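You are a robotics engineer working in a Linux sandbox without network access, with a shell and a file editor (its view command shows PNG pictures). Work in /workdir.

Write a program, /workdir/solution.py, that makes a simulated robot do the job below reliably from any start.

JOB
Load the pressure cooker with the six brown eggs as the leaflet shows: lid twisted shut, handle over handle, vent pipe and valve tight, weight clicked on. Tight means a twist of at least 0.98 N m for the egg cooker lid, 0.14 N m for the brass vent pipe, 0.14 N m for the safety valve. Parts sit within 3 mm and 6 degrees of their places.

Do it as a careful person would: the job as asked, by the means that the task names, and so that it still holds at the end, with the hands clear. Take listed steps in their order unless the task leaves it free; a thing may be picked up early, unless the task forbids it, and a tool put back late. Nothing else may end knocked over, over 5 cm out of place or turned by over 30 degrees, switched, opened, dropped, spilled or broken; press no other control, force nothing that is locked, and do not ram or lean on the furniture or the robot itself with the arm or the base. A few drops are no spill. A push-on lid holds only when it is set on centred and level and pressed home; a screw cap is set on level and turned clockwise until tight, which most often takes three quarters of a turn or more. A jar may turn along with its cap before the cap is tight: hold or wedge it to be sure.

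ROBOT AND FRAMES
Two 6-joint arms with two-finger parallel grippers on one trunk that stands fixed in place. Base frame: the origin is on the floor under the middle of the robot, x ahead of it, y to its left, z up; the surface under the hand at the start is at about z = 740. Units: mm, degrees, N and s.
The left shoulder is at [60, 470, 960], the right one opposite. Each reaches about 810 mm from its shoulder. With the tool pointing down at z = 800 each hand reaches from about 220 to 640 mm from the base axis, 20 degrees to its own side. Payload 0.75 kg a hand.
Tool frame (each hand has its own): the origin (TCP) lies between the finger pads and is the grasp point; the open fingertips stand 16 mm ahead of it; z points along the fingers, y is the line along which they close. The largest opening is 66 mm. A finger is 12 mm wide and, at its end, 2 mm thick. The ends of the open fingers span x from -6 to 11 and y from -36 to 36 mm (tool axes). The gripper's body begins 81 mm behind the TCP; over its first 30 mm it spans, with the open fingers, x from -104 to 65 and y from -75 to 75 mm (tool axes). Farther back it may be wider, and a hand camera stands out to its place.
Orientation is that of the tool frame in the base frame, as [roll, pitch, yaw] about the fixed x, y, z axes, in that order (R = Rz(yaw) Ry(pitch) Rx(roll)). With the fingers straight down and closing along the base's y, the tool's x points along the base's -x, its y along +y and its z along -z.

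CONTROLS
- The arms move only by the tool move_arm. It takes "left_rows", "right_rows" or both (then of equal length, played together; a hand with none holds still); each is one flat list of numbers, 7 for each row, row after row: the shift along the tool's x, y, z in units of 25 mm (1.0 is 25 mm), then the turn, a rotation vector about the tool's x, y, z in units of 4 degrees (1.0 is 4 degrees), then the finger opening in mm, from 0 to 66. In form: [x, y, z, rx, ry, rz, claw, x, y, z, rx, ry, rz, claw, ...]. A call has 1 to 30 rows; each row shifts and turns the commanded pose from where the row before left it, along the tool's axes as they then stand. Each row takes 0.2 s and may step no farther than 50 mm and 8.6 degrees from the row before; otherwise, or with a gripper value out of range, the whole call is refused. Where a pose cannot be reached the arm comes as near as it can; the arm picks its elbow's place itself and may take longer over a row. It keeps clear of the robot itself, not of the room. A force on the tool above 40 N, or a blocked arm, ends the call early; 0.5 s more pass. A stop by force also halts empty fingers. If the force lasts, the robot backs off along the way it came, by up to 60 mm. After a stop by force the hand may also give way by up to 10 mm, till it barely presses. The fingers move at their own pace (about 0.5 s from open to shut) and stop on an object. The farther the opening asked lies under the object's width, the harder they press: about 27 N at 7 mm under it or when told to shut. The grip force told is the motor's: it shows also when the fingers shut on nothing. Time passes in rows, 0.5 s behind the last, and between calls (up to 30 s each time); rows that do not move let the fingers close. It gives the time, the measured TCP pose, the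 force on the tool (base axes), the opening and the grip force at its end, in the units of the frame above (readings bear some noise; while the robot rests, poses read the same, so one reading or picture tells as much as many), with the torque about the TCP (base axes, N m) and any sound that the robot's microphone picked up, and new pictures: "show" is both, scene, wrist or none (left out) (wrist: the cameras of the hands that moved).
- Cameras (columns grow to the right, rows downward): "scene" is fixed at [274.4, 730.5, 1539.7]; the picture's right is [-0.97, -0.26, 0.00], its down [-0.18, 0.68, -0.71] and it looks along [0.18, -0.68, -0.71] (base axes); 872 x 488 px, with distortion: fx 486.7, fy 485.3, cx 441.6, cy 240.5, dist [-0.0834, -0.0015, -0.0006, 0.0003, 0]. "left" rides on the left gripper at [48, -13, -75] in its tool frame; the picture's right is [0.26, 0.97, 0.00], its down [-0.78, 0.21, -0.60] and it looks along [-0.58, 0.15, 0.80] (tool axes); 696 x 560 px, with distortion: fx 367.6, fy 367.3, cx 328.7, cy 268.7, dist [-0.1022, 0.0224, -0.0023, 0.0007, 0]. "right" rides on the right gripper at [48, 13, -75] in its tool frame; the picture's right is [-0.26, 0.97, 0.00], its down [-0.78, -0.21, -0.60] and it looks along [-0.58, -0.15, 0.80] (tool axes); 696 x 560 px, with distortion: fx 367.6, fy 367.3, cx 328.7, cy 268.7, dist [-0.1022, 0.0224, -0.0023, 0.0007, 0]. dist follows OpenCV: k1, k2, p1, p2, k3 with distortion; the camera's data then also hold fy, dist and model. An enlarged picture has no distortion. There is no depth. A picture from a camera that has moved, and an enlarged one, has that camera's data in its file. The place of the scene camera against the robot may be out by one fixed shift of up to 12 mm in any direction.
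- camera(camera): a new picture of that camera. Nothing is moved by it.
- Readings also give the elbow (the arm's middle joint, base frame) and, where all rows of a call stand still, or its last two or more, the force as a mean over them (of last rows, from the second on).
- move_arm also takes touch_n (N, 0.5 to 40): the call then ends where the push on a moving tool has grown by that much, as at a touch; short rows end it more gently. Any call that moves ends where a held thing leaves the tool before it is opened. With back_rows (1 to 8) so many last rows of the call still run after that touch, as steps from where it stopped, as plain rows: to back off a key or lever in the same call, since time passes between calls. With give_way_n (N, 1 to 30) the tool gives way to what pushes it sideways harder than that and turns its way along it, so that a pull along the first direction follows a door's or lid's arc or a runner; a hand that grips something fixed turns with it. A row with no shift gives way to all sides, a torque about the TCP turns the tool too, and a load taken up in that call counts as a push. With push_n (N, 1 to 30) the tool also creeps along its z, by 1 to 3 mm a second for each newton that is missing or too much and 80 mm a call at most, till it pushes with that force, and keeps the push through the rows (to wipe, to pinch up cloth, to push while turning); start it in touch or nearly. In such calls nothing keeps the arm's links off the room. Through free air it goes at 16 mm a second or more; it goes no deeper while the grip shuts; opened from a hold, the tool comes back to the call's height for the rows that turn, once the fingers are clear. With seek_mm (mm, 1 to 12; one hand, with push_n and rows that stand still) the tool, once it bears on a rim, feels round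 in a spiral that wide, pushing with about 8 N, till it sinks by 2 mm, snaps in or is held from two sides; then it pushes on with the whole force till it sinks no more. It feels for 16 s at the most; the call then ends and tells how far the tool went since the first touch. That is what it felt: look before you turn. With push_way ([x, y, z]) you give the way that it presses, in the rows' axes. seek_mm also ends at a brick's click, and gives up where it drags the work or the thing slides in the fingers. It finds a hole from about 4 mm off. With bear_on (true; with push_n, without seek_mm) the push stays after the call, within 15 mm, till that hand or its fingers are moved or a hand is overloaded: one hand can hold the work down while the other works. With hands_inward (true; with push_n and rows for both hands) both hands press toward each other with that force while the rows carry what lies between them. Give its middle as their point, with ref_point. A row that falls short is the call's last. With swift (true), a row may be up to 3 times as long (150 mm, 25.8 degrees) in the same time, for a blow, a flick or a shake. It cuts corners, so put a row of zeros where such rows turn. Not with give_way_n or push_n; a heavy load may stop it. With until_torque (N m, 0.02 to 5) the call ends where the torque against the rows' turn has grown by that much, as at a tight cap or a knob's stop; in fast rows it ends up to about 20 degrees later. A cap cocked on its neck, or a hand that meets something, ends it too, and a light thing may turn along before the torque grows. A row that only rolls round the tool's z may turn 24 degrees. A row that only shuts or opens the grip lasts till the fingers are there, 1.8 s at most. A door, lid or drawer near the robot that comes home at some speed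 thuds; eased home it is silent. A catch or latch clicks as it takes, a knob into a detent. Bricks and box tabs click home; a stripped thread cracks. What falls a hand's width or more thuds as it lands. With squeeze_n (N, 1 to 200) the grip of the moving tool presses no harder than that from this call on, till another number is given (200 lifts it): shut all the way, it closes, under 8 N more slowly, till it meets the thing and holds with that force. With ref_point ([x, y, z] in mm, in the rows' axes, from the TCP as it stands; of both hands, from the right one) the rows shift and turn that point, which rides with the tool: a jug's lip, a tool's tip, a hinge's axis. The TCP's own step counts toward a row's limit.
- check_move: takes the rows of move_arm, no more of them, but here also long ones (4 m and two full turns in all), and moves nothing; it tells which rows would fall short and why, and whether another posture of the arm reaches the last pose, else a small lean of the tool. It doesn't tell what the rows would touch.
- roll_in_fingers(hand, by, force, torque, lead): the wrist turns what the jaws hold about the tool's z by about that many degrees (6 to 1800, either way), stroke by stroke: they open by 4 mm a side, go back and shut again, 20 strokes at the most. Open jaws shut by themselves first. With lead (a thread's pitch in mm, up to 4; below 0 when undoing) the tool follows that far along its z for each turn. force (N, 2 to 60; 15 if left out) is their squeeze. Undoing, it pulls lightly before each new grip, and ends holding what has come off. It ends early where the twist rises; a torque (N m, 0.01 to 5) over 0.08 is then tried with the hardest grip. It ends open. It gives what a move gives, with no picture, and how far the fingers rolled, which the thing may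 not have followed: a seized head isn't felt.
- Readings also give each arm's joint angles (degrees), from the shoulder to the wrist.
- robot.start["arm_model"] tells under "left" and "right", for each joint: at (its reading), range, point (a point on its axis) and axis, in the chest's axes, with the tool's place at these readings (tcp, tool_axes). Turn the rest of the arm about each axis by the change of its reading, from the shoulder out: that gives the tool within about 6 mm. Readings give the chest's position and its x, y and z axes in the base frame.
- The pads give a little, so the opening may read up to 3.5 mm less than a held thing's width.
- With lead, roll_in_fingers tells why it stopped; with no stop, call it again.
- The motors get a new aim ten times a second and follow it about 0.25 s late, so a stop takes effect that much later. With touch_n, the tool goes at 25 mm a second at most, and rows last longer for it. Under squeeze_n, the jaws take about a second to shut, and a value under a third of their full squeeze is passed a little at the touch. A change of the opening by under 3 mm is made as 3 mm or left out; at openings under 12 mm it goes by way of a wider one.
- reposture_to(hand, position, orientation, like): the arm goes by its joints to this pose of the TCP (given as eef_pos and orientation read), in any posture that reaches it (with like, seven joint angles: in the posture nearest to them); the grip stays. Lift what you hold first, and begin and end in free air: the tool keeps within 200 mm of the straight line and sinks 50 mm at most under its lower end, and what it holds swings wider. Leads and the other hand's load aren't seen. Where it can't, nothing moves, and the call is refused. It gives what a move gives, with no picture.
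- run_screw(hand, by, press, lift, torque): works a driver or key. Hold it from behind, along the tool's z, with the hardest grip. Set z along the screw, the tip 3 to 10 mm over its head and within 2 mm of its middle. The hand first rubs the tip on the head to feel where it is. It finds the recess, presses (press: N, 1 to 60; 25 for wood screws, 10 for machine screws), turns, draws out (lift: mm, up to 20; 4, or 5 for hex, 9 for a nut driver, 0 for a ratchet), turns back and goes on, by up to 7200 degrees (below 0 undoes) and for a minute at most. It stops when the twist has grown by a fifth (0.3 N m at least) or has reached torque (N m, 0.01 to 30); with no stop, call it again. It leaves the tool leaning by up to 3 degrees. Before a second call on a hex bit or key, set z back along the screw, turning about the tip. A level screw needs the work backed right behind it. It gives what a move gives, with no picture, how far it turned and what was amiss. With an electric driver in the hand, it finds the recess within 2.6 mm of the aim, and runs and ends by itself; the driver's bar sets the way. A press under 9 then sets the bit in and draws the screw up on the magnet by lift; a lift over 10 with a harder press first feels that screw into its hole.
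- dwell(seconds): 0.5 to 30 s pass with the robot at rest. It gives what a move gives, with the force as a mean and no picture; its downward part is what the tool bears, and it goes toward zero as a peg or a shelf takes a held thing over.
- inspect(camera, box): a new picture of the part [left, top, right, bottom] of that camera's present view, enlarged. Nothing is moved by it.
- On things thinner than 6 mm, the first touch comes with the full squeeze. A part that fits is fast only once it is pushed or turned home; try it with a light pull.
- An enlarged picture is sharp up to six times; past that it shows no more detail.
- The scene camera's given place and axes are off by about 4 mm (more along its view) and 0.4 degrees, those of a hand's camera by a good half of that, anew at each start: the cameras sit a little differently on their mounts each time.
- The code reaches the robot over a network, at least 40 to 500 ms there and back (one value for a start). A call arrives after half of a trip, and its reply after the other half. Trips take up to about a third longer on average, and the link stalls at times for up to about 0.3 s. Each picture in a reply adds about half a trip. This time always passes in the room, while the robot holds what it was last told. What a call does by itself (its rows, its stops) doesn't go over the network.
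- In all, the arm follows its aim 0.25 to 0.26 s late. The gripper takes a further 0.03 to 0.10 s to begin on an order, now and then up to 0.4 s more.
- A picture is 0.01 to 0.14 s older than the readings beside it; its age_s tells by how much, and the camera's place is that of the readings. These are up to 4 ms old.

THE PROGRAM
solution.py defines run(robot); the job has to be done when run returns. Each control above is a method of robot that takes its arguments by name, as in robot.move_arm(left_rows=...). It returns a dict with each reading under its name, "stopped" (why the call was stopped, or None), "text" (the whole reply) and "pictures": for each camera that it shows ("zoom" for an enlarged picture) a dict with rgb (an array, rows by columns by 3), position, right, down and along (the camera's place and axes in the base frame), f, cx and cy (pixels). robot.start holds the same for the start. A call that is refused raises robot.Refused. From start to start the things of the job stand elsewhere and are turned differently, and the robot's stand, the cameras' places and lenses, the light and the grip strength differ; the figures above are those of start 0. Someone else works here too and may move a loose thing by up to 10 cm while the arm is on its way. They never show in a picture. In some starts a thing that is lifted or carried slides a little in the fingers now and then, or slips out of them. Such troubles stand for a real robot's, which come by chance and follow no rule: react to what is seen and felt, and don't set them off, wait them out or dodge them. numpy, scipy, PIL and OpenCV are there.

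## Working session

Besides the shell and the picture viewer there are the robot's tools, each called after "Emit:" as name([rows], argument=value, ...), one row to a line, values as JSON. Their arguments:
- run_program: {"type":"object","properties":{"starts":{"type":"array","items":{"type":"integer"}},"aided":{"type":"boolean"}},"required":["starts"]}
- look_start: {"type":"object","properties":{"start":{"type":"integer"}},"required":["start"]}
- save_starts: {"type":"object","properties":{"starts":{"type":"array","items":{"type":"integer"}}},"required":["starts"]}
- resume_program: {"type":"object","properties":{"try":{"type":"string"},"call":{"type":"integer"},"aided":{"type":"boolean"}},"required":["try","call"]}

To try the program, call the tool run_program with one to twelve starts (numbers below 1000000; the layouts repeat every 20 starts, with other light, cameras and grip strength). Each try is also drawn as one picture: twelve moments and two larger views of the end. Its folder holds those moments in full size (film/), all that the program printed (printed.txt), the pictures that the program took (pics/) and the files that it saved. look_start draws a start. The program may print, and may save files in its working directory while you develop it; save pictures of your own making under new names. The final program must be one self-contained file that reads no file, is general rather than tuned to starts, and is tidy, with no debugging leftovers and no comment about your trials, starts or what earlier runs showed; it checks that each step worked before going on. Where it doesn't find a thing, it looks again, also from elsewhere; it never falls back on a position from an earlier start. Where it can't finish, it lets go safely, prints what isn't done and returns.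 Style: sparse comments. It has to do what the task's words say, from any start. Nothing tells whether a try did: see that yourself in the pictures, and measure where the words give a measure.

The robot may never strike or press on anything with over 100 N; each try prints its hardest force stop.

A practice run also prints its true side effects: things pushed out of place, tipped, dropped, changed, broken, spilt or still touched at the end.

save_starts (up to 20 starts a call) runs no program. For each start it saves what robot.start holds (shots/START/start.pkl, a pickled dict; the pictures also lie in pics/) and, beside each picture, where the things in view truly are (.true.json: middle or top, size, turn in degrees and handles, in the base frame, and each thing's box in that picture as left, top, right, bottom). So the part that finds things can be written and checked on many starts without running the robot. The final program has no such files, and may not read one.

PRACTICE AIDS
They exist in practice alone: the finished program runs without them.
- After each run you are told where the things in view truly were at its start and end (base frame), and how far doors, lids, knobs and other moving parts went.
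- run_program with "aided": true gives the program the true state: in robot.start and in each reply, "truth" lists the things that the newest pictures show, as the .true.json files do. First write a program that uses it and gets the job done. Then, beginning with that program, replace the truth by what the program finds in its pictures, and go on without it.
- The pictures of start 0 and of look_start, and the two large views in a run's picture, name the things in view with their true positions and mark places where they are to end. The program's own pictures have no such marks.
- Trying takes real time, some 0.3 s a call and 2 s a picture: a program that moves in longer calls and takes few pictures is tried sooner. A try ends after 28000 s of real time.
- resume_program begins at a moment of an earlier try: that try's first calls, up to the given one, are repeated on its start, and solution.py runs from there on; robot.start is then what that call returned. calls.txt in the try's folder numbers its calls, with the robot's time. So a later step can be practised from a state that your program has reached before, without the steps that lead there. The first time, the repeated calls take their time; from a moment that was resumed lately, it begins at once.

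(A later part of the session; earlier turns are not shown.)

```bash
cd /workdir; cat src/d_world.py
```

```text
# ---------------------------------------------------------------- the estimate

class Fit(namedtuple('Fit', 'share surprise count whole state cover')):
    """Share of the visible edge points that match, share of the thing in view, and the estimate it gives."""

    def merit(self):
        return self.share - self.surprise / 150


class Thing:
    """A part with its estimated pose: in the base frame, or relative to the hand or part that holds it."""

    def __init__(self, world, name, shape, rest=0.0, period=0, tint=None, width=0.0, squeeze=200, heft=0.3):
        self.world, self.name, self.shape, self.rest = world, name, shape, rest
        self.period, self.tint, self.width, self.squeeze, self.heft = period, tint, width, squeeze, heft
        self.home, self.stand = None, None
        self.slot = world.add(np.ones(6))
        self.base, self.holder, self.shown, self.watched = None, None, True, True
        self.solids = [piece for piece in shape if isinstance(piece, Solid)]
        self.radius = self.solids[0].radius if self.solids else 60.0
        world.things.append(self)

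    def put(self, pose, shift, turn, rise=0.4, lean=0.2, holder=None):
        self.base, self.holder = inverse(holder.pose) @ pose if holder else pose, holder
        self.world.reset(self.slot, [shift, shift, rise, lean, lean, turn])

    def disturb(self, scale=1.0):
        """Allows for the thing, and what it rests on, having moved a little."""
        if self.carried:
            self.world.loosen(self.slot, scale * np.array([3, 1, 5, 3, 6, 3]))
        elif self.holder:
            self.world.loosen(self.slot, scale * np.array([1, 1, 1, 0.5, 0.5, 4]))
            self.holder.disturb(scale)
        else:
            self.world.loosen(self.slot, scale * np.array([4, 4, 0, 0, 0, 3]))

    @property
    def carried(self):
        return isinstance(self.holder, Arm)

    @property
    def fallen(self):
        return bool(self.tint) and not self.holder and slant(self.pose) > 10

    @property
    def waist(self):
        return self.solids[0].middle + 1.5 * UP

    @property
    def local(self):
        return nudged(self.base, self.world.state[self.slot])

    @property
    def pose(self):
        return self.holder.pose @ self.local if self.holder else self.local

    @property
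    def place(self):
        return self.pose[:3, 3]

    @property
    def yaw(self):
        return bearing(self.pose[:3, 0])

    def linked(self):
        """The pose, and how it depends on the filter's state."""
        link = np.zeros((6, len(self.world.state)))
        link[:, self.slot] = np.eye(6)
        if not self.holder:
            return self.local, link
        hand, hand_link = self.holder.linked()
        pose = hand @ self.local
        return pose, both(hand[:3, :3]) @ link + lever(pose[:3, 3] - hand[:3, 3]) @ hand_link

    def heights(self):
        heights = apply(self.pose, np.vstack([solid.points for solid in self.solids]))[:, 2]
        return heights.min(), heights.max()

    def distance(self, points):
        points = apply(inverse(self.pose), points)
        return np.min([solid.distance(points) for solid in self.solids], axis=0)


class World:
    """Kalman filter over the arms' errors and the things' poses, fed by edge fits."""

    SPACING = 7

    def __init__(self):
        self.state, self.cover, self.things, self.arms = np.zeros(0), np.zeros((0, 0)), [], []
        self.scatter = self.add(np.ones(6))

    def add(self, deviations):
        slot = slice(len(self.state), len(self.state) + 6)
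        self.state, self.cover = np.pad(self.state, (0, 6)), np.pad(self.cover, (0, 6))
        self.reset(slot, deviations)
        return slot

    def reset(self, slot, deviations, keep=0.0):
        self.state[slot] *= keep
        self.cover[slot] *= keep
        self.cover[:, slot] *= keep
        self.loosen(slot, np.sqrt(1 - keep ** 2) * np.array(deviations, float))

    def loosen(self, slot, deviations):
        self.cover[slot, slot] += np.diag(np.array(deviations, float) ** 2)

    def pin(self, thing, place):
        """Takes it as measured that the thing sits level at `place` on its holder."""
        rows = slice(thing.slot.start, thing.slot.stop - 1)
        gain = self.cover[:, rows] @ inverse(self.cover[rows, rows] + np.diag([0.5, 0.5, 0.3, 0.1, 0.1]) ** 2)
        self.state = self.state + gain @ between(thing.local, flat(place, bearing(thing.local[:3, 0])))[:5]
        self.cover = self.cover - gain @ self.cover[rows]

    def present(self):
        return [thing for thing in self.things if thing.base is not None and thing.shown]

    def relative(self, arm, thing):
        """Pose of the thing in the camera, and how its twist depends on the state."""
        (hand, hand_link), (pose, link), seat = arm.linked(), thing.linked(), arm.camera_seat()
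        link = both(hand[:3, :3].T) @ (link - lever(pose[:3, 3] - hand[:3, 3]) @ hand_link)
        in_hand = inverse(hand) @ pose
        link[:, arm.seat] = -lever(in_hand[:3, 3] - seat[:3, 3])
        link = both(seat[:3, :3].T) @ link
        link[:, self.scatter] = np.eye(6)
        return nudged(inverse(seat) @ in_hand, self.state[self.scatter]), link

    def edges(self, arm, thing, picture):
        """The thing's edge points in its own axes: tangents, which of them show, which tell its yaw, weight."""
        eye, pose = arm.camera[:3, 3], thing.pose
        points, tangents, centred, spacing = outline(thing.shape, apply(inverse(pose), eye), self.SPACING / picture.focal)
        shown = np.ones(len(points), bool)
        for other in self.present():
            if other is not thing:
                back = inverse(other.pose)
                there, eye_there = apply(back @ pose, points), apply(back, eye)
                for solid in other.solids:
                    shown &= ~solid.hides(eye_there, there)
        return points, tangents, shown, ~centred, spacing * picture.focal / self.SPACING

    def fit(self, arm, thing, picture, guess=None):
        """Fits the thing's edges, starting from the pose `guess`. The estimate stays as it is."""
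        self.reset(self.scatter, np.zeros(6))
        ray = self.relative(arm, thing)[0][:3, 3]
        self.loosen(self.scatter, [0.15 + norm(ray) / 1500] * 3 + [0.25] * 3)
        self.cover[:3, :3] += np.outer(ray, ray) * (0.002 + 0.3 * norm(ray) / picture.focal / thing.radius) ** 2
        prior, result = self.state.copy(), Fit(0.0, 0.0, 0, 0.0, None, None)
        if guess is not None:
            self.state[thing.slot] = between(thing.base, inverse(thing.holder.pose) @ guess if thing.holder else guess)
        for step, reach in enumerate((6, 4, 3, 2, 2)):
            pose, link = self.relative(arm, thing)
            if step % 2 == 0:
                points, tangents, free, telling, weight = self.edges(arm, thing, picture)
            seen = apply(pose, points)
            shown = free & picture.shows(seen)
            if shown.sum() < 20:
                break
            seen = seen[shown]
            normals = picture.normals(seen, tangents[shown] @ pose[:3, :3].T)
            offsets = picture.offsets(seen, normals, reach)
            weights = weight * np.nan_to_num(1 / (1 + (offsets / (0.4 + reach / 4)) ** 2) ** 2)
            slope = np.c_[normals, -(normals * seen[:, :2]).sum(1) / seen[:, 2]] * picture.focal / seen[:, 2:]
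            slope = np.c_[slope, np.radians(np.cross(seen - pose[:3, 3], slope))]
            information = slope.T * weights @ slope
            pull = slope.T @ (weights * np.nan_to_num(offsets)) + information @ link @ (self.state - prior)
            spread = link @ self.cover @ link.T
            blend = inverse(np.eye(6) + information @ spread)
            gain = self.cover @ link.T @ blend
            self.state = prior + gain @ pull
        else:
            match = (np.abs(offsets) < 1.3) & (picture.closeness(seen, normals, 2.5) > 0)
            self.last = seen, match  # dev
            share, whole = match.sum() / (len(match) + 6), shown.mean()
            if thing.period:
                whole = min(whole, shown[telling].mean())
                share = min(share, (match[telling[shown]].sum() + 8) / (telling[shown].sum() + 8) + 0.1)
            result = Fit(share, blend @ pull @ spread @ blend @ pull, len(match), whole, self.state,
                         self.cover - gain @ information @ link @ self.cover)
        self.state = prior
        return result

    @staticmethod
    def rate(view, thing, picture, pose, shifts, turns=(0,), any_yaw=False):
        """How well the outline lies on the picture's edges, for each turn and shift from `pose`."""
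        points, tangents, keep, _ = outline(thing.shape, inverse(view @ pose)[:3, 3], 10 / picture.focal)
        if any_yaw and thing.radius > 50:
            keep |= keep.sum() < 25
            points, tangents = points[keep][::1 + keep.sum() // 120], tangents[keep][::1 + keep.sum() // 120]
        rates = []
        for angle in turns:
            seen_pose = view @ pose @ flat([0, 0, 0], angle)
            seen = apply(seen_pose, points)
            near = picture.closeness(seen + (shifts @ view[:3, :3].T)[:, None],
                                     picture.normals(seen, tangents @ seen_pose[:3, :3].T), 4.5)
            rates.append(np.nansum(near, 1) / (0.8 * np.isfinite(near).sum(1) + 0.2 * len(points) + 3))
        return np.array(rates)

    def guesses(self, arm, thing, picture, around, reach, turn, count):
        """Poses near `around` where the thing's outline lies best on the picture's edges."""
        view = inverse(arm.camera)
        rate = partial(self.rate, view, thing, picture)
        found, tile = [], min(reach, 45)
        for block in grid(reach + tile - 1, 2 * tile):
            pose = moved(around, block)
            seen = apply(view, pose[:3, 3])
            if reach > tile and not (within_table(pose[:3, 3]) and span(seen) < 1.4 * seen[2] and norm(seen) < 650):
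                continue
            shifts = grid(tile, min(tile, 2.5 * norm(seen) / picture.focal))
            rates = rate(pose, shifts, any_yaw=turn > 4)[0]
            for _ in range(min(count, 6)):
                best = shifts[rates.argmax()]
                found.append((rates.max(), moved(pose, best)))
                rates[norm(shifts - best, axis=1) < 8] = 0
        found = sorted(found, key=lambda item: -item[0])[:2 * count]
        if thing.period and turn > 1:
            turn, fine = min(turn, thing.period / 2), np.arange(-10, 10.1, 1.25)
            fine, shifts = fine[np.abs(fine) <= turn], grid(2, 2)
            for k, (_, pose) in enumerate(found):
                options = []
                for angle in np.arange(-((turn + 9) // 20), (turn + 9) // 20 + 1) * 20:
                    rates = rate(pose @ flat([0, 0, 0], angle), shifts, fine)
                    i, j = np.unravel_index(rates.argmax(), rates.shape)
                    options.append((rates.max(), moved(pose, shifts[j]) @ flat([0, 0, 0], angle + fine[i])))
                found[k] = max(options, key=lambda item: item[0])
        return [pose for merit, pose in sorted(found, key=lambda item: -item[0])[:count] if merit > 0.15]

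    def accept(self, fit):
        self.state, self.cover = fit.state, (fit.cover + fit.cover.T) / 2

    def best_fit(self, arm, thing, picture):
        """The best fit within the estimate's present doubt."""
        self.reset(self.scatter, np.zeros(6))
        pose, link = self.relative(arm, thing)
        doubt = np.sqrt(np.diag(link @ self.cover @ link.T))
        shift, turn, starts = doubt[:3].max(), doubt[3:].max(), [None]
        blur = shift * picture.focal / norm(pose[:3, 3])
        if blur > 1.5 or thing.period and turn > 0.7:
            for rise in (-2, -1, 0, 1, 2) if thing.carried and blur > 4 else (0,):
                starts += self.guesses(arm, thing, picture, moved(thing.pose, rise * shift * UP),
                                       min(45, 3 * shift + 2), 3 * turn, 1 if rise else 2)
        return max((self.fit(arm, thing, picture, start) for start in starts), key=Fit.merit)

    def track(self, arm, thing, picture, least=0.5):
        """Refines a thing that is about where it should be. Returns whether it was seen, None if hidden."""
        pose = inverse(arm.camera) @ thing.pose
        if not (pose[2, 3] > 0 and norm(pose[:3, 3]) < 350 + 3 * thing.radius):
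            return None
        points, _, free, _, _ = self.edges(arm, thing, picture)
        if (free & picture.shows(apply(pose, points))).sum() < 24:
            return None
        fit = self.best_fit(arm, thing, picture)
        if fit.merit() < 0.72 and thing.shown:
            cover = self.cover.copy()
            thing.disturb()
            wider, self.cover = self.best_fit(arm, thing, picture), cover
            if wider.count >= 40 and wider.merit() > max(0.62, fit.merit() + 0.16):
                fit = wider
        seen = fit.share >= least and fit.surprise < 30
        self.report('track', arm, thing, picture, fit, seen)  # dev
        if seen:
            self.accept(fit)
        return seen

    def search(self, arm, things, picture, around, reach, least=0.6):
        """Looks for things of one kind that stand on the board near `around`. Returns those found."""
        things, found = list(things), []
        around = flat([*around[:2], BOARD + things[0].rest])
        for pose in self.guesses(arm, things[0], picture, around, reach, 180, 2 + 3 * len(things)):
            thing = things[len(found)]
            if any(span(other.place - pose[:3, 3]) < 0.75 * (other.radius + thing.radius)
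                   for other in self.present() if other not in [*things[len(found):], thing.stand] and not other.holder):
                continue
            before = thing.base, thing.holder, self.state.copy(), self.cover.copy()
            thing.put(pose, 50, 20)
            fit = self.fit(arm, thing, picture)
            seen = fit.share >= least and fit.surprise < 30 and fit.whole > 0.5
            self.report('search', arm, thing, picture, fit, seen)  # dev
            if seen:
                self.accept(fit)
                found.append(thing)
                if len(found) == len(things):
                    break
            else:
                thing.base, thing.holder, self.state, self.cover = before
        return found

    def tumbled(self, arm, thing, picture, spot):
        """Looks for a small thing that lies any way up with its middle near `spot`."""
        view, before = inverse(arm.camera), (thing.base, thing.holder, self.state.copy(), self.cover.copy())
        shifts, rated, fitted = grid(thing.radius, 3 * norm(apply(view, spot)) / picture.focal), [], []
        for axes in WAYS_UP:
            for turn in range(0, thing.period or 1, 20):
                pose = frame(spot, axes) @ flat(-thing.solids[0].middle, turn)
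                rates = self.rate(view, thing, picture, pose, shifts)[0]
                rated.append((rates.max(), moved(pose, shifts[rates.argmax()])))
        for _, pose in sorted(rated, key=lambda item: -item[0])[:12]:
            for _ in range(2):
                thing.put(pose, 20, 15, 7, 15)
                fit = self.fit(arm, thing, picture)
                pose = nudged(pose, fit.state[thing.slot]) if fit.count else pose
            fitted.append((fit.merit() * min(1, fit.whole / 0.7), pose))
        merit, pose = max(fitted, key=lambda item: item[0])
        self.fitted = fitted  # dev
        if slant(pose) < 10:
            thing.put(flat(pose[:3, 3], bearing(pose[:3, 0])), 20, 15, 7, 1.5)
        else:
            thing.put(pose, 20, 15, 7, 15)
        fit = self.fit(arm, thing, picture)
        seen = merit > 0.58 and fit.share > 0.5 and all(
            norm(other.place - thing.place) > 30 for other in self.present()
            if other is not thing and other.shape is thing.shape)
        self.report('tumbled', arm, thing, picture, fit, seen)  # dev
        if seen:
            self.accept(fit)
        else:
            thing.base, thing.holder, self.state, self.cover = before
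        return seen
```

```bash
cd /workdir; cat src/e_arm.py
```

```text
# ---------------------------------------------------------------- arms

class Arm:
    """Moves the true tool pose: allows for joint offsets, sag and the joints' dead band."""

    JOINTS = [0, 1, 3, 4, 5, 6]
    BAND = np.array([0.27, 0.85, 0.5, 0.17, 0.1, 0.34])
    FLEX = np.array([1.0] * 3 + [0.2] * 3)
    NOISE = np.array([0.55] * 3 + [0.12] * 3)

    def __init__(self, robot, side, world):
        self.robot, self.side, self.world = robot, side, world
        start, model = robot.start, robot.start['arm_model'][side]
        chest = frame(start['chest position'], np.array(start['chest axes']).T)
        self.zero, self.limits, points, axes = (np.array(model[key], float)[self.JOINTS]
                                                for key in ('at', 'range', 'point', 'axis'))
        self.points = apply(chest, points)
        self.axes = axes @ chest[:3, :3].T / norm(axes, axis=1)[:, None]
        self.tool = chest @ frame(model['tcp'], Rotation.from_matrix(np.array(model['tool_axes']).T).as_matrix())
        self.shoulder = self.points[1]
        self.hand = np.sign(self.shoulder[1])
        self.offset = world.add([1.2, 1.2, 1.2, 2.5, 1.5, 2.0])
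        self.flex = world.add(self.FLEX)
        self.seat = world.add([2.2] * 3 + [0.3] * 3)
        self.reading, self.load, self.snapped = self.tool, None, False
        self.read(start)
        camera = start['pictures'][side]
        view = Rotation.from_matrix(np.array([camera['right'], camera['down'], camera['along']]).T).as_matrix()
        self.mount = inverse(self.reading) @ frame(camera['position'], view)
        self.focal, self.centre = camera['f'], np.array([camera['cx'], camera['cy']])
        self.size = np.array(camera['rgb'].shape[1::-1])
        self.jaws = Thing(world, 'fingers', [])
        self.jaws.put(self.pose, 0, 0, 0, 0, self)
        self.jaws.shown, self.opening = False, 66.0
        self.drift = np.r_[0, -0.5, 0, -0.5, 0, 0, self.BAND]
        self.drift_cover = np.diag(np.r_[np.full(6, 0.4), 0.25 * self.BAND] ** 2)
        self.command, self.slack, self.synced = self.reading, np.zeros(6), True
        self.drags = [4.0]
        world.arms.append(self)

    def forward(self, q):
        """Tool pose and Jacobian."""
        chain, axes, points = np.eye(4), np.empty((6, 3)), np.empty((6, 3))
        for j in range(6):
            axes[j], points[j] = chain[:3, :3] @ self.axes[j], apply(chain, self.points[j])
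            turn = rot(self.axes[j] * (q[j] - self.zero[j]))
            chain = chain @ frame(self.points[j] - turn @ self.points[j], turn)
        pose = chain @ self.tool
        return pose, np.vstack([np.radians(np.cross(axes, pose[:3, 3] - points)).T, axes.T])

    def solve(self, pose, q):
        for _ in range(30):
            reached, jacobian = self.forward(q)
            error = between(reached, pose)
            if np.abs(error).max() < 0.02:
                return q
            step = np.linalg.solve(jacobian.T @ jacobian + 1e-4 * np.eye(6), jacobian.T @ error)
            q = q + step * min(1, 25 / np.abs(step).max())
        return None

    def posture(self, pose, margin=0.0):
        """Joint readings that put the true tool at `pose` with the elbow up, or None."""
        wrist = apply(pose, [0, 0, -200]) - self.shoulder
        if not 200 < norm(wrist) < 600 - margin:
            return None
        pose = nudged(pose, -self.world.state[self.flex])
        outward = bearing(wrist)
        seed = np.array([-self.hand * outward, 20, 90, 0, 70, self.hand * wrap(bearing(-pose[:3, 0]) - outward)])
        q = self.solve(pose, seed)
        if q is None:
            return None
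        q = wrap(q - self.world.state[self.offset])
        inside = np.all((q > self.limits[:, 0] + 3) & (q < self.limits[:, 1] - 3))
        return q if inside and q[2] > 15 and q[4] > 15 and abs(q[3]) < 80 else None

    def read(self, reply):
        key = self.side + '_'
        axes = Rotation.from_euler('xyz', reply[key + 'orientation'], degrees=True).as_matrix()
        before, self.reading = self.reading, frame(reply[key + 'eef_pos'], axes)
        way = between(before, self.reading)
        self.world.reset(self.flex, self.FLEX, np.exp(-(norm(way[:3]) + 2 * norm(way[3:])) / 400))
        joints = np.array(reply[key + 'joint angles'], float)[self.JOINTS]
        refined = self.solve(self.reading, joints)
        self.q = joints if refined is None or np.abs(refined - joints).max() > 1 else refined
        self.gap, self.force = reply[key + 'finger_gap'], np.array(reply[key + 'force'])
        self.moment, self.reply = np.array(reply[key + 'moment']), reply  # dev
        self.snapped = self.snapped or 'snap' in reply['text'].partition('heard:')[2]

    def linked(self):
        """True tool pose, and how it depends on the filter's state."""
        state = self.world.state
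        pose, jacobian = self.forward(self.q + state[self.offset])
        link = np.zeros((6, len(state)))
        link[:, self.offset], link[:, self.flex] = jacobian, np.eye(6)
        return nudged(pose, state[self.flex]), link

    @property
    def pose(self):
        return self.linked()[0]

    @property
    def place(self):
        return self.pose[:3, 3]

    def camera_seat(self):
        return nudged(self.mount, self.world.state[self.seat])

    @property
    def camera(self):
        return self.pose @ self.camera_seat()

    def picture(self):
        """A new picture with the fingers masked. They also show how the camera sits."""
        picture = Picture(self.robot.camera(camera=self.side)['pictures'][self.side])
        if self.gap > 62 and not self.load:
            self.jaws.shape = [Wire(on_finger(edge, side, self.gap), closed=False)
                               for edge in FINGER_EDGES for side in (1, -1)]
            self.world.track(self, self.jaws, picture, 0.8)
        return self.masked(picture)

    def enlargement(self, place, pixels_per_mm=2.6):
        seen = apply(inverse(self.camera), place)
        half = self.size / 2 * min(0.95, self.focal / seen[2] / pixels_per_mm)
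        middle = np.clip(self.centre + self.focal * seen[:2] / seen[2], half, self.size - 1 - half)
        box = [int(v) for v in (*(middle - half), *(middle + half))]
        return self.masked(Picture(self.robot.inspect(camera=self.side, box=box)['pictures']['zoom']))

    def masked(self, picture):
        for piece in FINGER_BULK:
            for side in (1, -1):
                picture.block(apply(inverse(self.camera_seat()), on_finger(piece, side, self.gap)))
        return picture

    def learn(self, command, travel):
        """Updates sag and dead band from how far the joints stopped short of their command."""
        back = inverse(self.forward(self.q)[1])
        field = np.minimum(travel / 120 + 0.03, 3) * np.array([1.3] * 3 + [0.2] * 3) ** 2
        keep = np.r_[np.ones(6), np.full(6, np.exp(-travel / 600))]
        self.drift[6:] = self.BAND + keep[6:] * (self.drift[6:] - self.BAND)
        self.drift_cover *= np.outer(keep, keep)
        self.drift_cover[:6, :6] += back * field @ back.T
        self.drift_cover[6:, 6:] += np.diag((1 - keep[6:] ** 2) * (0.25 * self.BAND) ** 2)
        link = np.hstack([np.eye(6), np.diag(self.slack)])
        noise = back * self.NOISE ** 2 @ back.T + np.diag((self.BAND * (np.abs(self.slack) < 1)) ** 2)
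        gain = self.drift_cover @ link.T @ inverse(link @ self.drift_cover @ link.T + noise)
        self.drift += gain @ (command - self.q - link @ self.drift)
        self.drift_cover -= gain @ link @ self.drift_cover

    def loosen(self, degrees):
        self.drift_cover[:6, :6] += np.diag((degrees * np.array([0.2, 1, 1, 0.7, 0.7, 0.2])) ** 2)

    def aim(self, q):
        return q + self.drift[:6] + self.drift[6:] * self.slack

    def resync(self):
        """The robot has set its own aim: the next free move tells where that lies."""
        self.command, self.slack, self.synced = self.reading, np.zeros(6), False

    def send(self, poses, **options):
        """Plays commanded poses. True if the call ran through."""
        for first in range(0, len(poses), 30):
            rows, last = [], self.command
            for pose in poses[first:first + 30]:
                step = both(last[:3, :3].T) @ between(last, pose)
                rows += [*(step[:3] / 25), *(step[3:] / 4), self.opening]
                last = pose
            reply = self.robot.move_arm(**{self.side + '_rows': [float(v) for v in rows]}, **options)
            self.command = last
            for arm in self.world.arms:
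                arm.read(reply)
            stopped = reply['stopped'] or 'out of reach' in reply['text']
            if stopped:
                self.resync()
            if self.load and not self.holding:
                raise Mishap(f'the {self.load.name} slipped out')
            if stopped:
                return False
        return True

    @property
    def holding(self):
        return self.gap > self.held_gap - 5

    @property
    def support(self):
        """Upward force on the hand beyond the friction of a descent."""
        return self.force[2] - np.percentile(self.drags[-9:], 70)

    def follow(self, path, touch=None, **options):
        """Takes the joints along `path`. With `touch`, False if that many newtons hold the hand up."""
        poses, last, start = [self.command], self.q, self.reading
        for q in path:
            self.slack = np.clip(self.slack + (q - last) / 0.12, -1, 1)
            pose, last = self.forward(self.aim(q))[0], q
            step = between(poses[-1], pose)
            parts = int(max(norm(step[:3]) / 48, norm(step[3:]) / 8.3)) + 1
            poses += [nudged(poses[-1], step * k / parts) for k in range(1, parts)] + [pose]
        through = self.send(poses[1:], **options)
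        if not through and touch is None:
            raise Mishap(f'the {self.side} arm was stopped on its way')
        end = self.forward(last)[0]
        way, self.lag = between(start, end), between(self.reading, end)
        if touch is None and self.force @ self.lag[:3] < -250:
            self.relax()
            raise Mishap(f'the {self.side} arm has met something')
        free = through and (touch is None or self.support < touch)
        if free and self.synced:
            self.learn(self.aim(last), norm(way[:3]) + 2 * norm(way[3:]))
            if way[2] < -2 * span(way) - 3 and (touch is None or self.support < 1):
                self.drags.append(self.force[2])
        elif free and touch is None:
            self.command, self.synced = self.forward(self.aim(self.q))[0], True
            self.loosen(0.2)
        return free

    def go(self, pose, speed=40.0, **options):
        """Moves the true tool in a straight line to `pose`, `speed` mm a row at most."""
        goal = self.posture(pose)
        if goal is None:
            raise Mishap(f'the {self.side} hand cannot reach {pose[:3, 3].round()}')
        start, end = self.forward(self.q)[0], self.forward(goal)[0]
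        via = [self.forward(self.q + (goal - self.q) * t)[0] for t in np.linspace(0, 1, 5)]
        turn = sum(norm(between(a, b)[3:]) for a, b in zip(via, via[1:]))
        count = int(1.25 * max(norm(end[:3, 3] - start[:3, 3]) / speed, turn / min(7.5, speed / 3))) + 1
        path = []
        for t in np.arange(1, count + 1) / count:
            t -= 0.04 * np.sin(2 * np.pi * t)
            q = self.q + (goal - self.q) * t
            on_line = self.solve(frame(start[:3, 3] * (1 - t) + end[:3, 3] * t, self.forward(q)[0][:3, :3]), q)
            path.append(q if on_line is None else on_line)
        return self.follow(path, **options)

    def haul(self, poses):
        """Goes through `poses` against the drag of what the hand pushes along."""
        path = [self.posture(pose) for pose in poses]
        if any(q is None for q in path):
            raise Mishap(f'the {self.side} hand cannot follow that path')
        self.follow(path, touch=-np.inf)

    def near(self, pose):
        """`pose`, drawn towards the shoulder as far as it takes to reach it."""
        for _ in range(20):
            if self.posture(pose, 4) is not None:
                break
            pose = moved(pose, 8 * heading(bearing(self.shoulder - pose[:3, 3])))
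        return pose

    def rise(self, height, speed=20.0):
        if height > 0:
            self.go(self.near(moved(self.pose, height * UP)), speed)

    def lower(self, pose, beyond=0.0, step=8.0, touch=3.0):
        """Comes straight down to `pose`, or `beyond` it, in short steps. False where it meets something."""
        height = self.place[2] - pose[2, 3]
        ups = np.linspace(height, -beyond, int(max(height + beyond, 0) / step) + 2)[1:]
        for count, up in enumerate([*ups, *[-beyond] * 3]):
            if count >= len(ups) and self.lag[2] > -2:
                break
            if not self.go(moved(pose, up * UP), 5, touch=touch):
                return False
        return True

    def settle(self, pose, tolerance=1.0):
        """Corrects until the tool stands at `pose`."""
        for _ in range(5):
            error = between(self.pose, pose)
            if span(error) < tolerance and abs(error[2]) < 1.5 * tolerance:
                return
            self.go(pose, 5)

    def relax(self):
        """Takes the strain off the joints, so that the hand stays put when it lets go."""
        if self.synced:
            self.slack = np.zeros(6)
            self.send([self.forward(self.aim(self.q))[0]])

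    def strain(self, rise):
        """Aims so much higher while something may hold the hand. Returns how far it went."""
        before = self.place[2]
        self.go(moved(self.pose, rise * UP), touch=-np.inf)
        return self.place[2] - before

    def press(self, force):
        self.send([self.command] * 12, push_n=force)
        self.resync()

    def roll(self, angle, step=23.0, **options):
        """Turns the wrist alone, clockwise as the hand looks. False if the turn was stopped."""
        rows = int(abs(angle) / step) + 1
        self.slack[5] = -np.sign(angle)
        return self.send([self.command @ flat([0, 0, 0], angle * (k + 1) / rows) for k in range(rows)], **options)

    def carrying(self, place, yaw):
        """The tool pose, with its -x along `yaw`, that holds the load upright at `place`."""
        grip = inverse(self.load.local)
        return flat(place, yaw - bearing(-grip[:3, 0])) @ grip

    def bulk(self, gap):
        """Points all over the hand and its load, in tool axes."""
        load = [apply(self.load.local, solid.points[::3] * [part, part, 1])
                for solid in self.load.solids for part in np.linspace(0.5, 1, 6)] if self.load else []
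        return np.vstack([hand_points(gap), *load])

    def take(self, thing):
        self.load, self.held_gap, self.empty_drags = thing, self.gap, self.drags
        self.drags = [np.median(self.drags[-9:]) - thing.heft]
        self.loosen(0.2 * thing.heft)

    def unload(self):
        self.loosen(0.2 * self.load.heft)
        self.load, self.drags = None, self.empty_drags

    def fingers(self, opening, rows=1, **options):
        self.opening = float(opening)
        self.send([self.command] * rows, **options)

    def shut(self, squeeze):
        self.fingers(0, squeeze_n=squeeze)
        for _ in range(4):
            before = self.gap
            self.fingers(0, 2)
            if abs(self.gap - before) < 0.4:
                break
```

```bash
cd /workdir; cat src/f_cell.py
```

```text
# ---------------------------------------------------------------- looking and handling

class Cell:
    """Both arms and the parts, with what every step needs: looking, reaching, gripping."""

    # x, y (towards the arm's own side), z, yaw and lean of the hand; the first four are always taken
    VIEWS = [(330, 290, 1060, 0, 0), (370, 150, 1050, -35, 8), (450, 250, 1020, -75, 10), (440, 230, 1020, 70, -10),
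             (460, 280, 1050, 0, 0), (350, 400, 1030, 0, 0), (350, 160, 1030, 0, 0), (480, 400, 1030, -40, 0),
             (400, 330, 980, 30, -10), (380, 100, 1040, -60, 5)]

    def __init__(self, robot):
        self.robot, self.world = robot, World()
        world = self.world
        self.left, self.right = Arm(robot, 'left', world), Arm(robot, 'right', world)
        self.pot = Thing(world, 'pot', POT, period=360)
        self.lid = Thing(world, 'lid', LID, period=360, width=27.5, heft=3)
        self.rack = Thing(world, 'rack', RACK, period=60, width=21, heft=1.2)
        self.eggs = [Thing(world, 'egg', EGG, 33, tint=RED, width=42, squeeze=8, heft=0.6) for _ in range(6)]
        self.pipe = Thing(world, 'vent pipe', PIPE, STAND_TOP, tint=YELLOW, width=22.5)
        self.valve = Thing(world, 'safety valve', VALVE, STAND_TOP, 60, RED, width=23.5)
        self.weight = Thing(world, 'weight', WEIGHT, tint=BLACK, width=27, heft=0.7)
        self.parts = [self.pot, self.lid, self.rack, *self.eggs, self.pipe, self.valve, self.weight]
        for part in (self.pipe, self.valve):
            part.stand = Thing(world, 'stand', STAND)
        self.view, self.lost = None, []

    # ------------------------------------------------------------ looking

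    def look(self, arm):
        """Takes a picture and refines all that it shows. Returns the things seen."""
        self.view = arm.picture()
        things = sorted(self.world.present(), key=lambda thing: (not thing.carried, -thing.radius))
        for thing in things:
            thing.disturb(0.1 * thing.carried)
        return [thing for thing in things if thing.watched and self.world.track(arm, thing, self.view)]

    def sees(self, arm, thing=None):
        """Looks, and tells whether the thing or a large part in it shows. The hand's load has to."""
        for _ in range(2):
            seen = self.look(arm)
            if not arm.load or arm.load in seen:
                return any(other is thing or other.holder is thing and other.radius > 50 for other in seen)
        raise Mishap(f'the {arm.load.name} does not sit well in the hand')

    def scan(self, arm, thing, around, reach):
        """Searches the last picture. For a small thing, the patches of its colour are enlarged."""
        if not thing.tint:
            return bool(self.world.search(arm, [thing], self.view, around, reach))
        camera, spots = arm.camera, []
        others = [other for other in self.world.present() if other is not thing and not other.carried]
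        for ray in self.view.patches(thing.tint, 1.5 * thing.radius / norm(around - camera[:3, 3]))[:30]:
            line = apply(camera, np.arange(50, 700, 2)[:, None] * ray / norm(ray))
            heights = np.array([line[:, 2] - BOARD] + [other.distance(line) for other in others])
            hit = (heights.min(0) < 1).argmax()
            under, spot = heights[:, hit].argmin(), line[max(0, hit - int(thing.width / 4))]
            if hit and within_table(spot) and span(spot - around) < reach and not (under and others[under - 1].tint):
                spots.append(spot)
        return any(self.world.tumbled(arm, thing, arm.enlargement(spot), spot) for spot in spots[:3])

    def view_from(self, arm, number):
        x, y, z, yaw, lean = self.VIEWS[number]
        self.travel(arm, down([x, y * arm.hand, z], yaw * arm.hand, lean))

    def survey(self):
        self.park(self.left)
        for arm, kinds in ((self.right, [[self.rack], [self.pot], self.eggs]),
                           (self.left, [[self.lid], [self.valve], [self.weight], [self.pipe]])):
            for number in range(len(self.VIEWS)):
                if number >= 4 and all(thing.base is not None for kind in kinds for thing in kind):
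                    break
                self.view_from(arm, number)
                self.look(arm)
                for kind in kinds:
                    missing = [thing for thing in kind if thing.base is None]
                    if missing and not self.world.search(arm, missing, self.view, arm.place, 400) and number >= 3:
                        self.scan(arm, missing[0], np.r_[arm.place[:2], BOARD], 400)
            self.park(arm)
        missing = [part.name for part in self.parts if part.base is None]
        if missing:
            raise Trouble('not found: ' + ', '.join(missing))
        self.eggs.sort(key=lambda egg: -span(egg.place - self.right.shoulder))
        for part in self.parts:
            part.home = self.footing(part)

    def find(self, arm, thing):
        """Looks at a thing. If it is not where it was, looks around for it and returns False."""
        before = thing.place
        if self.sees(arm, thing):
            return norm(thing.place - before) < 12
        if not self.scan(arm, thing, before, 135):
            self.hunt(arm, thing, before)
        return False

    def hunt(self, arm, thing, around):
        outward = bearing(around - arm.shoulder)
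        for yaw, back in ((0, 50), (70, 50), (-70, 50), (0, 150), (140, 40), (-140, 40), (0, -40)):
            self.travel(arm, arm.near(down([*(around - back * heading(outward + yaw))[:2], 1010], outward + yaw)))
            if self.sees(arm, thing) or self.scan(arm, thing, around, 180):
                return
        for number in range(len(self.VIEWS)):
            self.view_from(arm, number)
            if self.sees(arm, thing) or self.scan(arm, thing, around, 400):
                return
        raise Trouble(f'the {thing.name} cannot be found')

    # ------------------------------------------------------------ getting there

    def travel(self, arm, pose, speed=40.0):
        """Goes up, over everything, and down to `pose`."""
        top = max([BOARD] + [thing.heights()[1] for thing in self.world.present() if not thing.carried])
        height = top + 17 - min((arm.bulk(arm.gap) @ end[2, :3]).min() for end in (arm.pose, pose))
        if span(pose[:3, 3] - arm.place) > 12 or norm(between(arm.pose, pose)[3:]) > 8:
            arm.rise(height - arm.place[2], 0.6 * speed)
            if pose[2, 3] < height:
                arm.go(arm.near(moved(pose, (height - pose[2, 3]) * UP)), speed)
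        arm.go(pose, speed)

    def bring(self, arm, pose, target, speed):
        """Travels to `pose()`, which depends on the target's place, until the target is seen there."""
        for _ in range(4):
            self.travel(arm, pose(), speed)
            if self.find(arm, target):
                return
        raise Mishap(f'the {target.name} does not stay in place')

    def park(self, arm):
        pose = down([260, 400 * arm.hand, 1060], 0)
        if norm(between(arm.pose, pose)) > 15:
            arm.rise(980 - arm.place[2])
            arm.go(pose)

    def watch(self, arm, place, yaw, away=290, height=1020):
        """Brings a free hand to where its camera overlooks `place` along `yaw`."""
        arm.opening = 66.0
        self.travel(arm, arm.near(down([*(place - away * heading(yaw))[:2], height], yaw, 10)))

    def room(self, arm, pose, gap, thing, lift):
        """How far the hand stays from everything else on its way to `pose`; -inf if out of reach."""
        stops = [pose] + [standoff(pose, back) for back in (45, 85) if tilt(pose) > STEEP]
        if any(arm.posture(stop, 8) is None for stop in stops) or arm.posture(moved(pose, lift * UP), 4) is None:
            return -np.inf
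        bulk = arm.bulk(gap)
        points = np.vstack([apply(stop, bulk) + rise * UP for stop in stops for rise in range(0, 121, 20)])
        rooms = [other.distance(points).min() for other in self.world.present()
                 if other not in (thing, thing.stand) and not other.carried]
        return min(apply(pose, bulk[bulk[:, 2] < -40])[:, 2].min() - BOARD, *rooms)

    def choose(self, arm, thing, grips, gap, lift):
        """The first of the grips (poses relative to the thing) that is in reach and has room."""
        rooms = []
        for grip in grips:
            rooms.append(self.room(arm, self.footing(thing) @ grip, gap, thing, lift))
            if rooms[-1] > 6:
                break
        if max(rooms) < 0:
            raise Mishap(f'there is no way to take the {thing.name}')
        return grips[np.argmax(rooms)]

    @staticmethod
    def footing(thing):
        """Level axes at the thing; for a fallen one at its waist, with x towards its top."""
        if thing.fallen:
            return flat(apply(thing.pose, thing.waist), bearing(thing.pose[:3, 2]) * (slant(thing.pose) < 160))
        return flat(thing.place, thing.yaw if thing.period else 0)

    # ------------------------------------------------------------ gripping

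    def reach(self, arm, thing, grips, gap, lift):
        """Brings the open fingers round a thing, looking at it on the way down."""
        fallen = thing.fallen

        def hand(back):
            return standoff(self.footing(thing) @ grip, back)

        for _ in range(5):
            if thing.fallen != fallen:
                break
            grip = self.choose(arm, thing, grips, gap, lift)
            arm.opening = 66.0
            self.travel(arm, arm.near(hand(85)))
            if not self.find(arm, thing) or thing.fallen != fallen:
                continue
            arm.opening = gap
            arm.go(hand(45), 20)
            if not self.find(arm, thing):
                continue
            if arm.lower(hand(0)) or arm.place[2] < hand(0)[2, 3] + 2.5:
                return
            arm.rise(50)
            thing.disturb()
        raise Mishap(f'the hand does not get to the {thing.name}')

    def grasp(self, arm, thing, grips, width, lift):
        self.reach(arm, thing, grips, min(66, width + 16), lift)
        arm.shut(thing.squeeze)
        if abs(arm.gap - width) > 4:
            thing.disturb()
            if thing.tint and not thing.holder:
                self.lose(arm, thing)
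            raise Mishap(f'the grip on the {thing.name} missed')

    def pick(self, arm, thing, grips, lift):
        self.grasp(arm, thing, grips, thing.width, lift)
        if not (thing.holder or thing.fallen):
            thing.home = self.footing(thing)
            if thing.stand:
                thing.stand.put(thing.home, 1.5, 0)
        thing.put(thing.pose, 1.5, 2, 1.5, 1.5, arm)
        arm.take(thing)
        self.note('gripped', thing)  # dev
        arm.rise(lift, 12)
        self.sees(arm)
        self.note('lifted', thing)  # dev

    def release(self, arm, opening, onto=None, shift=1.5, turn=2.0, rise=1.5, lean=0.3):
        """Opens the hand on a thing that has been set down."""
        thing = arm.load
        thing.put(flat(thing.place, thing.yaw), shift, turn, rise, lean, onto)
        arm.unload()
        arm.fingers(opening, 3)

    # ------------------------------------------------------------ putting things right

    def lose(self, arm, thing):
        """Notes a thing that has to be looked for, somewhere under the place where it last was."""
        if thing.tint or span(thing.place - self.pot.place) > 40:
            thing.put(flat([*thing.place[:2], BOARD + thing.rest], thing.yaw), 4, 4, 2, 2)
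        else:
            seat = LID_SEAT if thing is self.lid else FLOOR
            thing.put(flat(self.pot.place + seat * UP, thing.yaw), 5, 4, 5, 3, self.pot)
        thing.shown = not thing.tint
        self.lost.append((arm, thing))

    def home(self, thing):
        return thing.stand.place if thing.stand in self.world.present() else thing.home[:3, 3]

    def set_home(self, arm):
        """Lowers the load upright onto the place it first came from."""
        thing = arm.load
        first = bearing(-(thing.home @ inverse(thing.local))[:3, 0])

        def hand(height, yaw):
            return arm.carrying(self.home(thing) + height * UP, yaw)

        for yaw in sorted(first + np.arange(-180, 180, 15), key=lambda yaw: abs(yaw - first)):
            if self.room(arm, hand(0, yaw), thing.width + 16, thing, 60) > 2:
                break
        else:
            raise Mishap(f'there is no room to put the {thing.name} back')
        self.travel(arm, arm.near(hand(55, yaw)), 20)
        for attempt in range(3):
            self.look(arm)
            arm.go(hand(28, yaw), 8)
            self.look(arm)
            self.note('over home', thing)  # dev
            if arm.lower(hand(13, yaw)):
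                arm.settle(hand(12, yaw))
                arm.lower(hand(0, yaw), 6, 3)
            self.note(f'home {thing.place - self.home(thing)}', thing)  # dev
            if not thing.stand or thing.place[2] < self.home(thing)[2] + STUD / 2:
                return

    def let_go(self, arm):
        if arm.load:
            self.lose(arm, arm.load)
            arm.unload()
        arm.relax()
        arm.fingers(min(66, max(arm.gap + 16, 36)), 3)
        arm.rise(min(60, 1000 - arm.place[2]), 10)
        arm.opening = 66.0

    def recover(self):
        """Leaves both hands empty and clear of the work."""
        for arm in (self.right, self.left):
            try:
                if arm.load and arm.holding:
                    self.set_home(arm)
            except Mishap:
                with suppress(Mishap):
                    arm.lower(moved(arm.pose, (BOARD - arm.load.heights()[0]) * UP))
            self.let_go(arm)
            self.park(arm)

    def retrieve(self):
        """Finds what got lost, and stands up what has fallen."""
        for _ in range(5):
            while self.lost:
                arm, thing = self.lost[-1]
                self.hunt(arm, thing, thing.place)
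                thing.shown = True
                self.lost.pop()
                self.note('found', thing)  # dev
                if not thing.fallen:
                    self.park(arm)
            for thing in self.parts:
                if thing.fallen:
                    self.stand_up(self.right if thing in self.eggs else self.left, thing)
                    break
            else:
                return
        raise Mishap('a part stays on its side')

    def stand_up(self, arm, thing):
        """Takes a fallen thing home upright, or else lays it on a clear place from where that can be done."""
        angle, footing = slant(thing.pose), self.footing(thing)

        def grip(lean, flip=0):
            return down([0, 0, 0], 180, lean) @ flat([0, 0, 0.17 * thing.width - 17.5], flip) @ frame([-3, 0, 0])

        def free(pose):
            return self.room(arm, pose, thing.width + 16, thing, 60) > 5

        leans = sorted(range(-45, 56, 5), key=lambda lean: abs(lean - min(angle / 2 + 5, 50)))
        takes = [(flat([0, 0, 0], turn), grip(lean, flip)) for flip in (0, 180) for lean in leans
                 for turn in range(0, 360, 360 if angle < 160 else 45)]
        takes = [(turn, held) for turn, held in takes if free(footing @ turn @ held)]
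        upright = [flat(self.home(thing) + thing.waist, yaw) @ frame(axes=rot([0, -angle, 0]))
                   for yaw in range(0, 360, 20)]
        for (turn, held), goal in product(takes, upright):
            if free(goal @ held):
                print('stand up', angle, tilt(held), tilt(goal @ held))  # dev
                self.pick(arm, thing, [turn @ held], 50)
                self.set_home(arm)
                return self.let_go(arm)
        vacant = (self.rack if arm is self.right else self.lid).home[:3, 3] + thing.width / 2 * UP
        for yaw, offset in product((0, 20, -20, 40, -40, 60, -60), sorted(grid(50, 50), key=norm)):
            lying = flat(vacant + offset, bearing(arm.shoulder - vacant) + yaw)
            if all(free(lying @ flat([0, 0, 0], play) @ grip(50)) for play in (-20, 20)):
                for turn, held in takes:
                    goal = lying @ frame(axes=rot([0, 90 - angle, 0])) @ held
                    if free(goal):
                        print('lay down', angle, tilt(held), tilt(goal), lying[:3, 3], yaw)  # dev
                        self.pick(arm, thing, [turn @ held], 50)
                        self.travel(arm, moved(goal, 30 * UP), 20)
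                        arm.lower(goal, 8, 4)
                        return self.let_go(arm)
        raise Trouble(f'the fallen {thing.name} cannot be taken')
```

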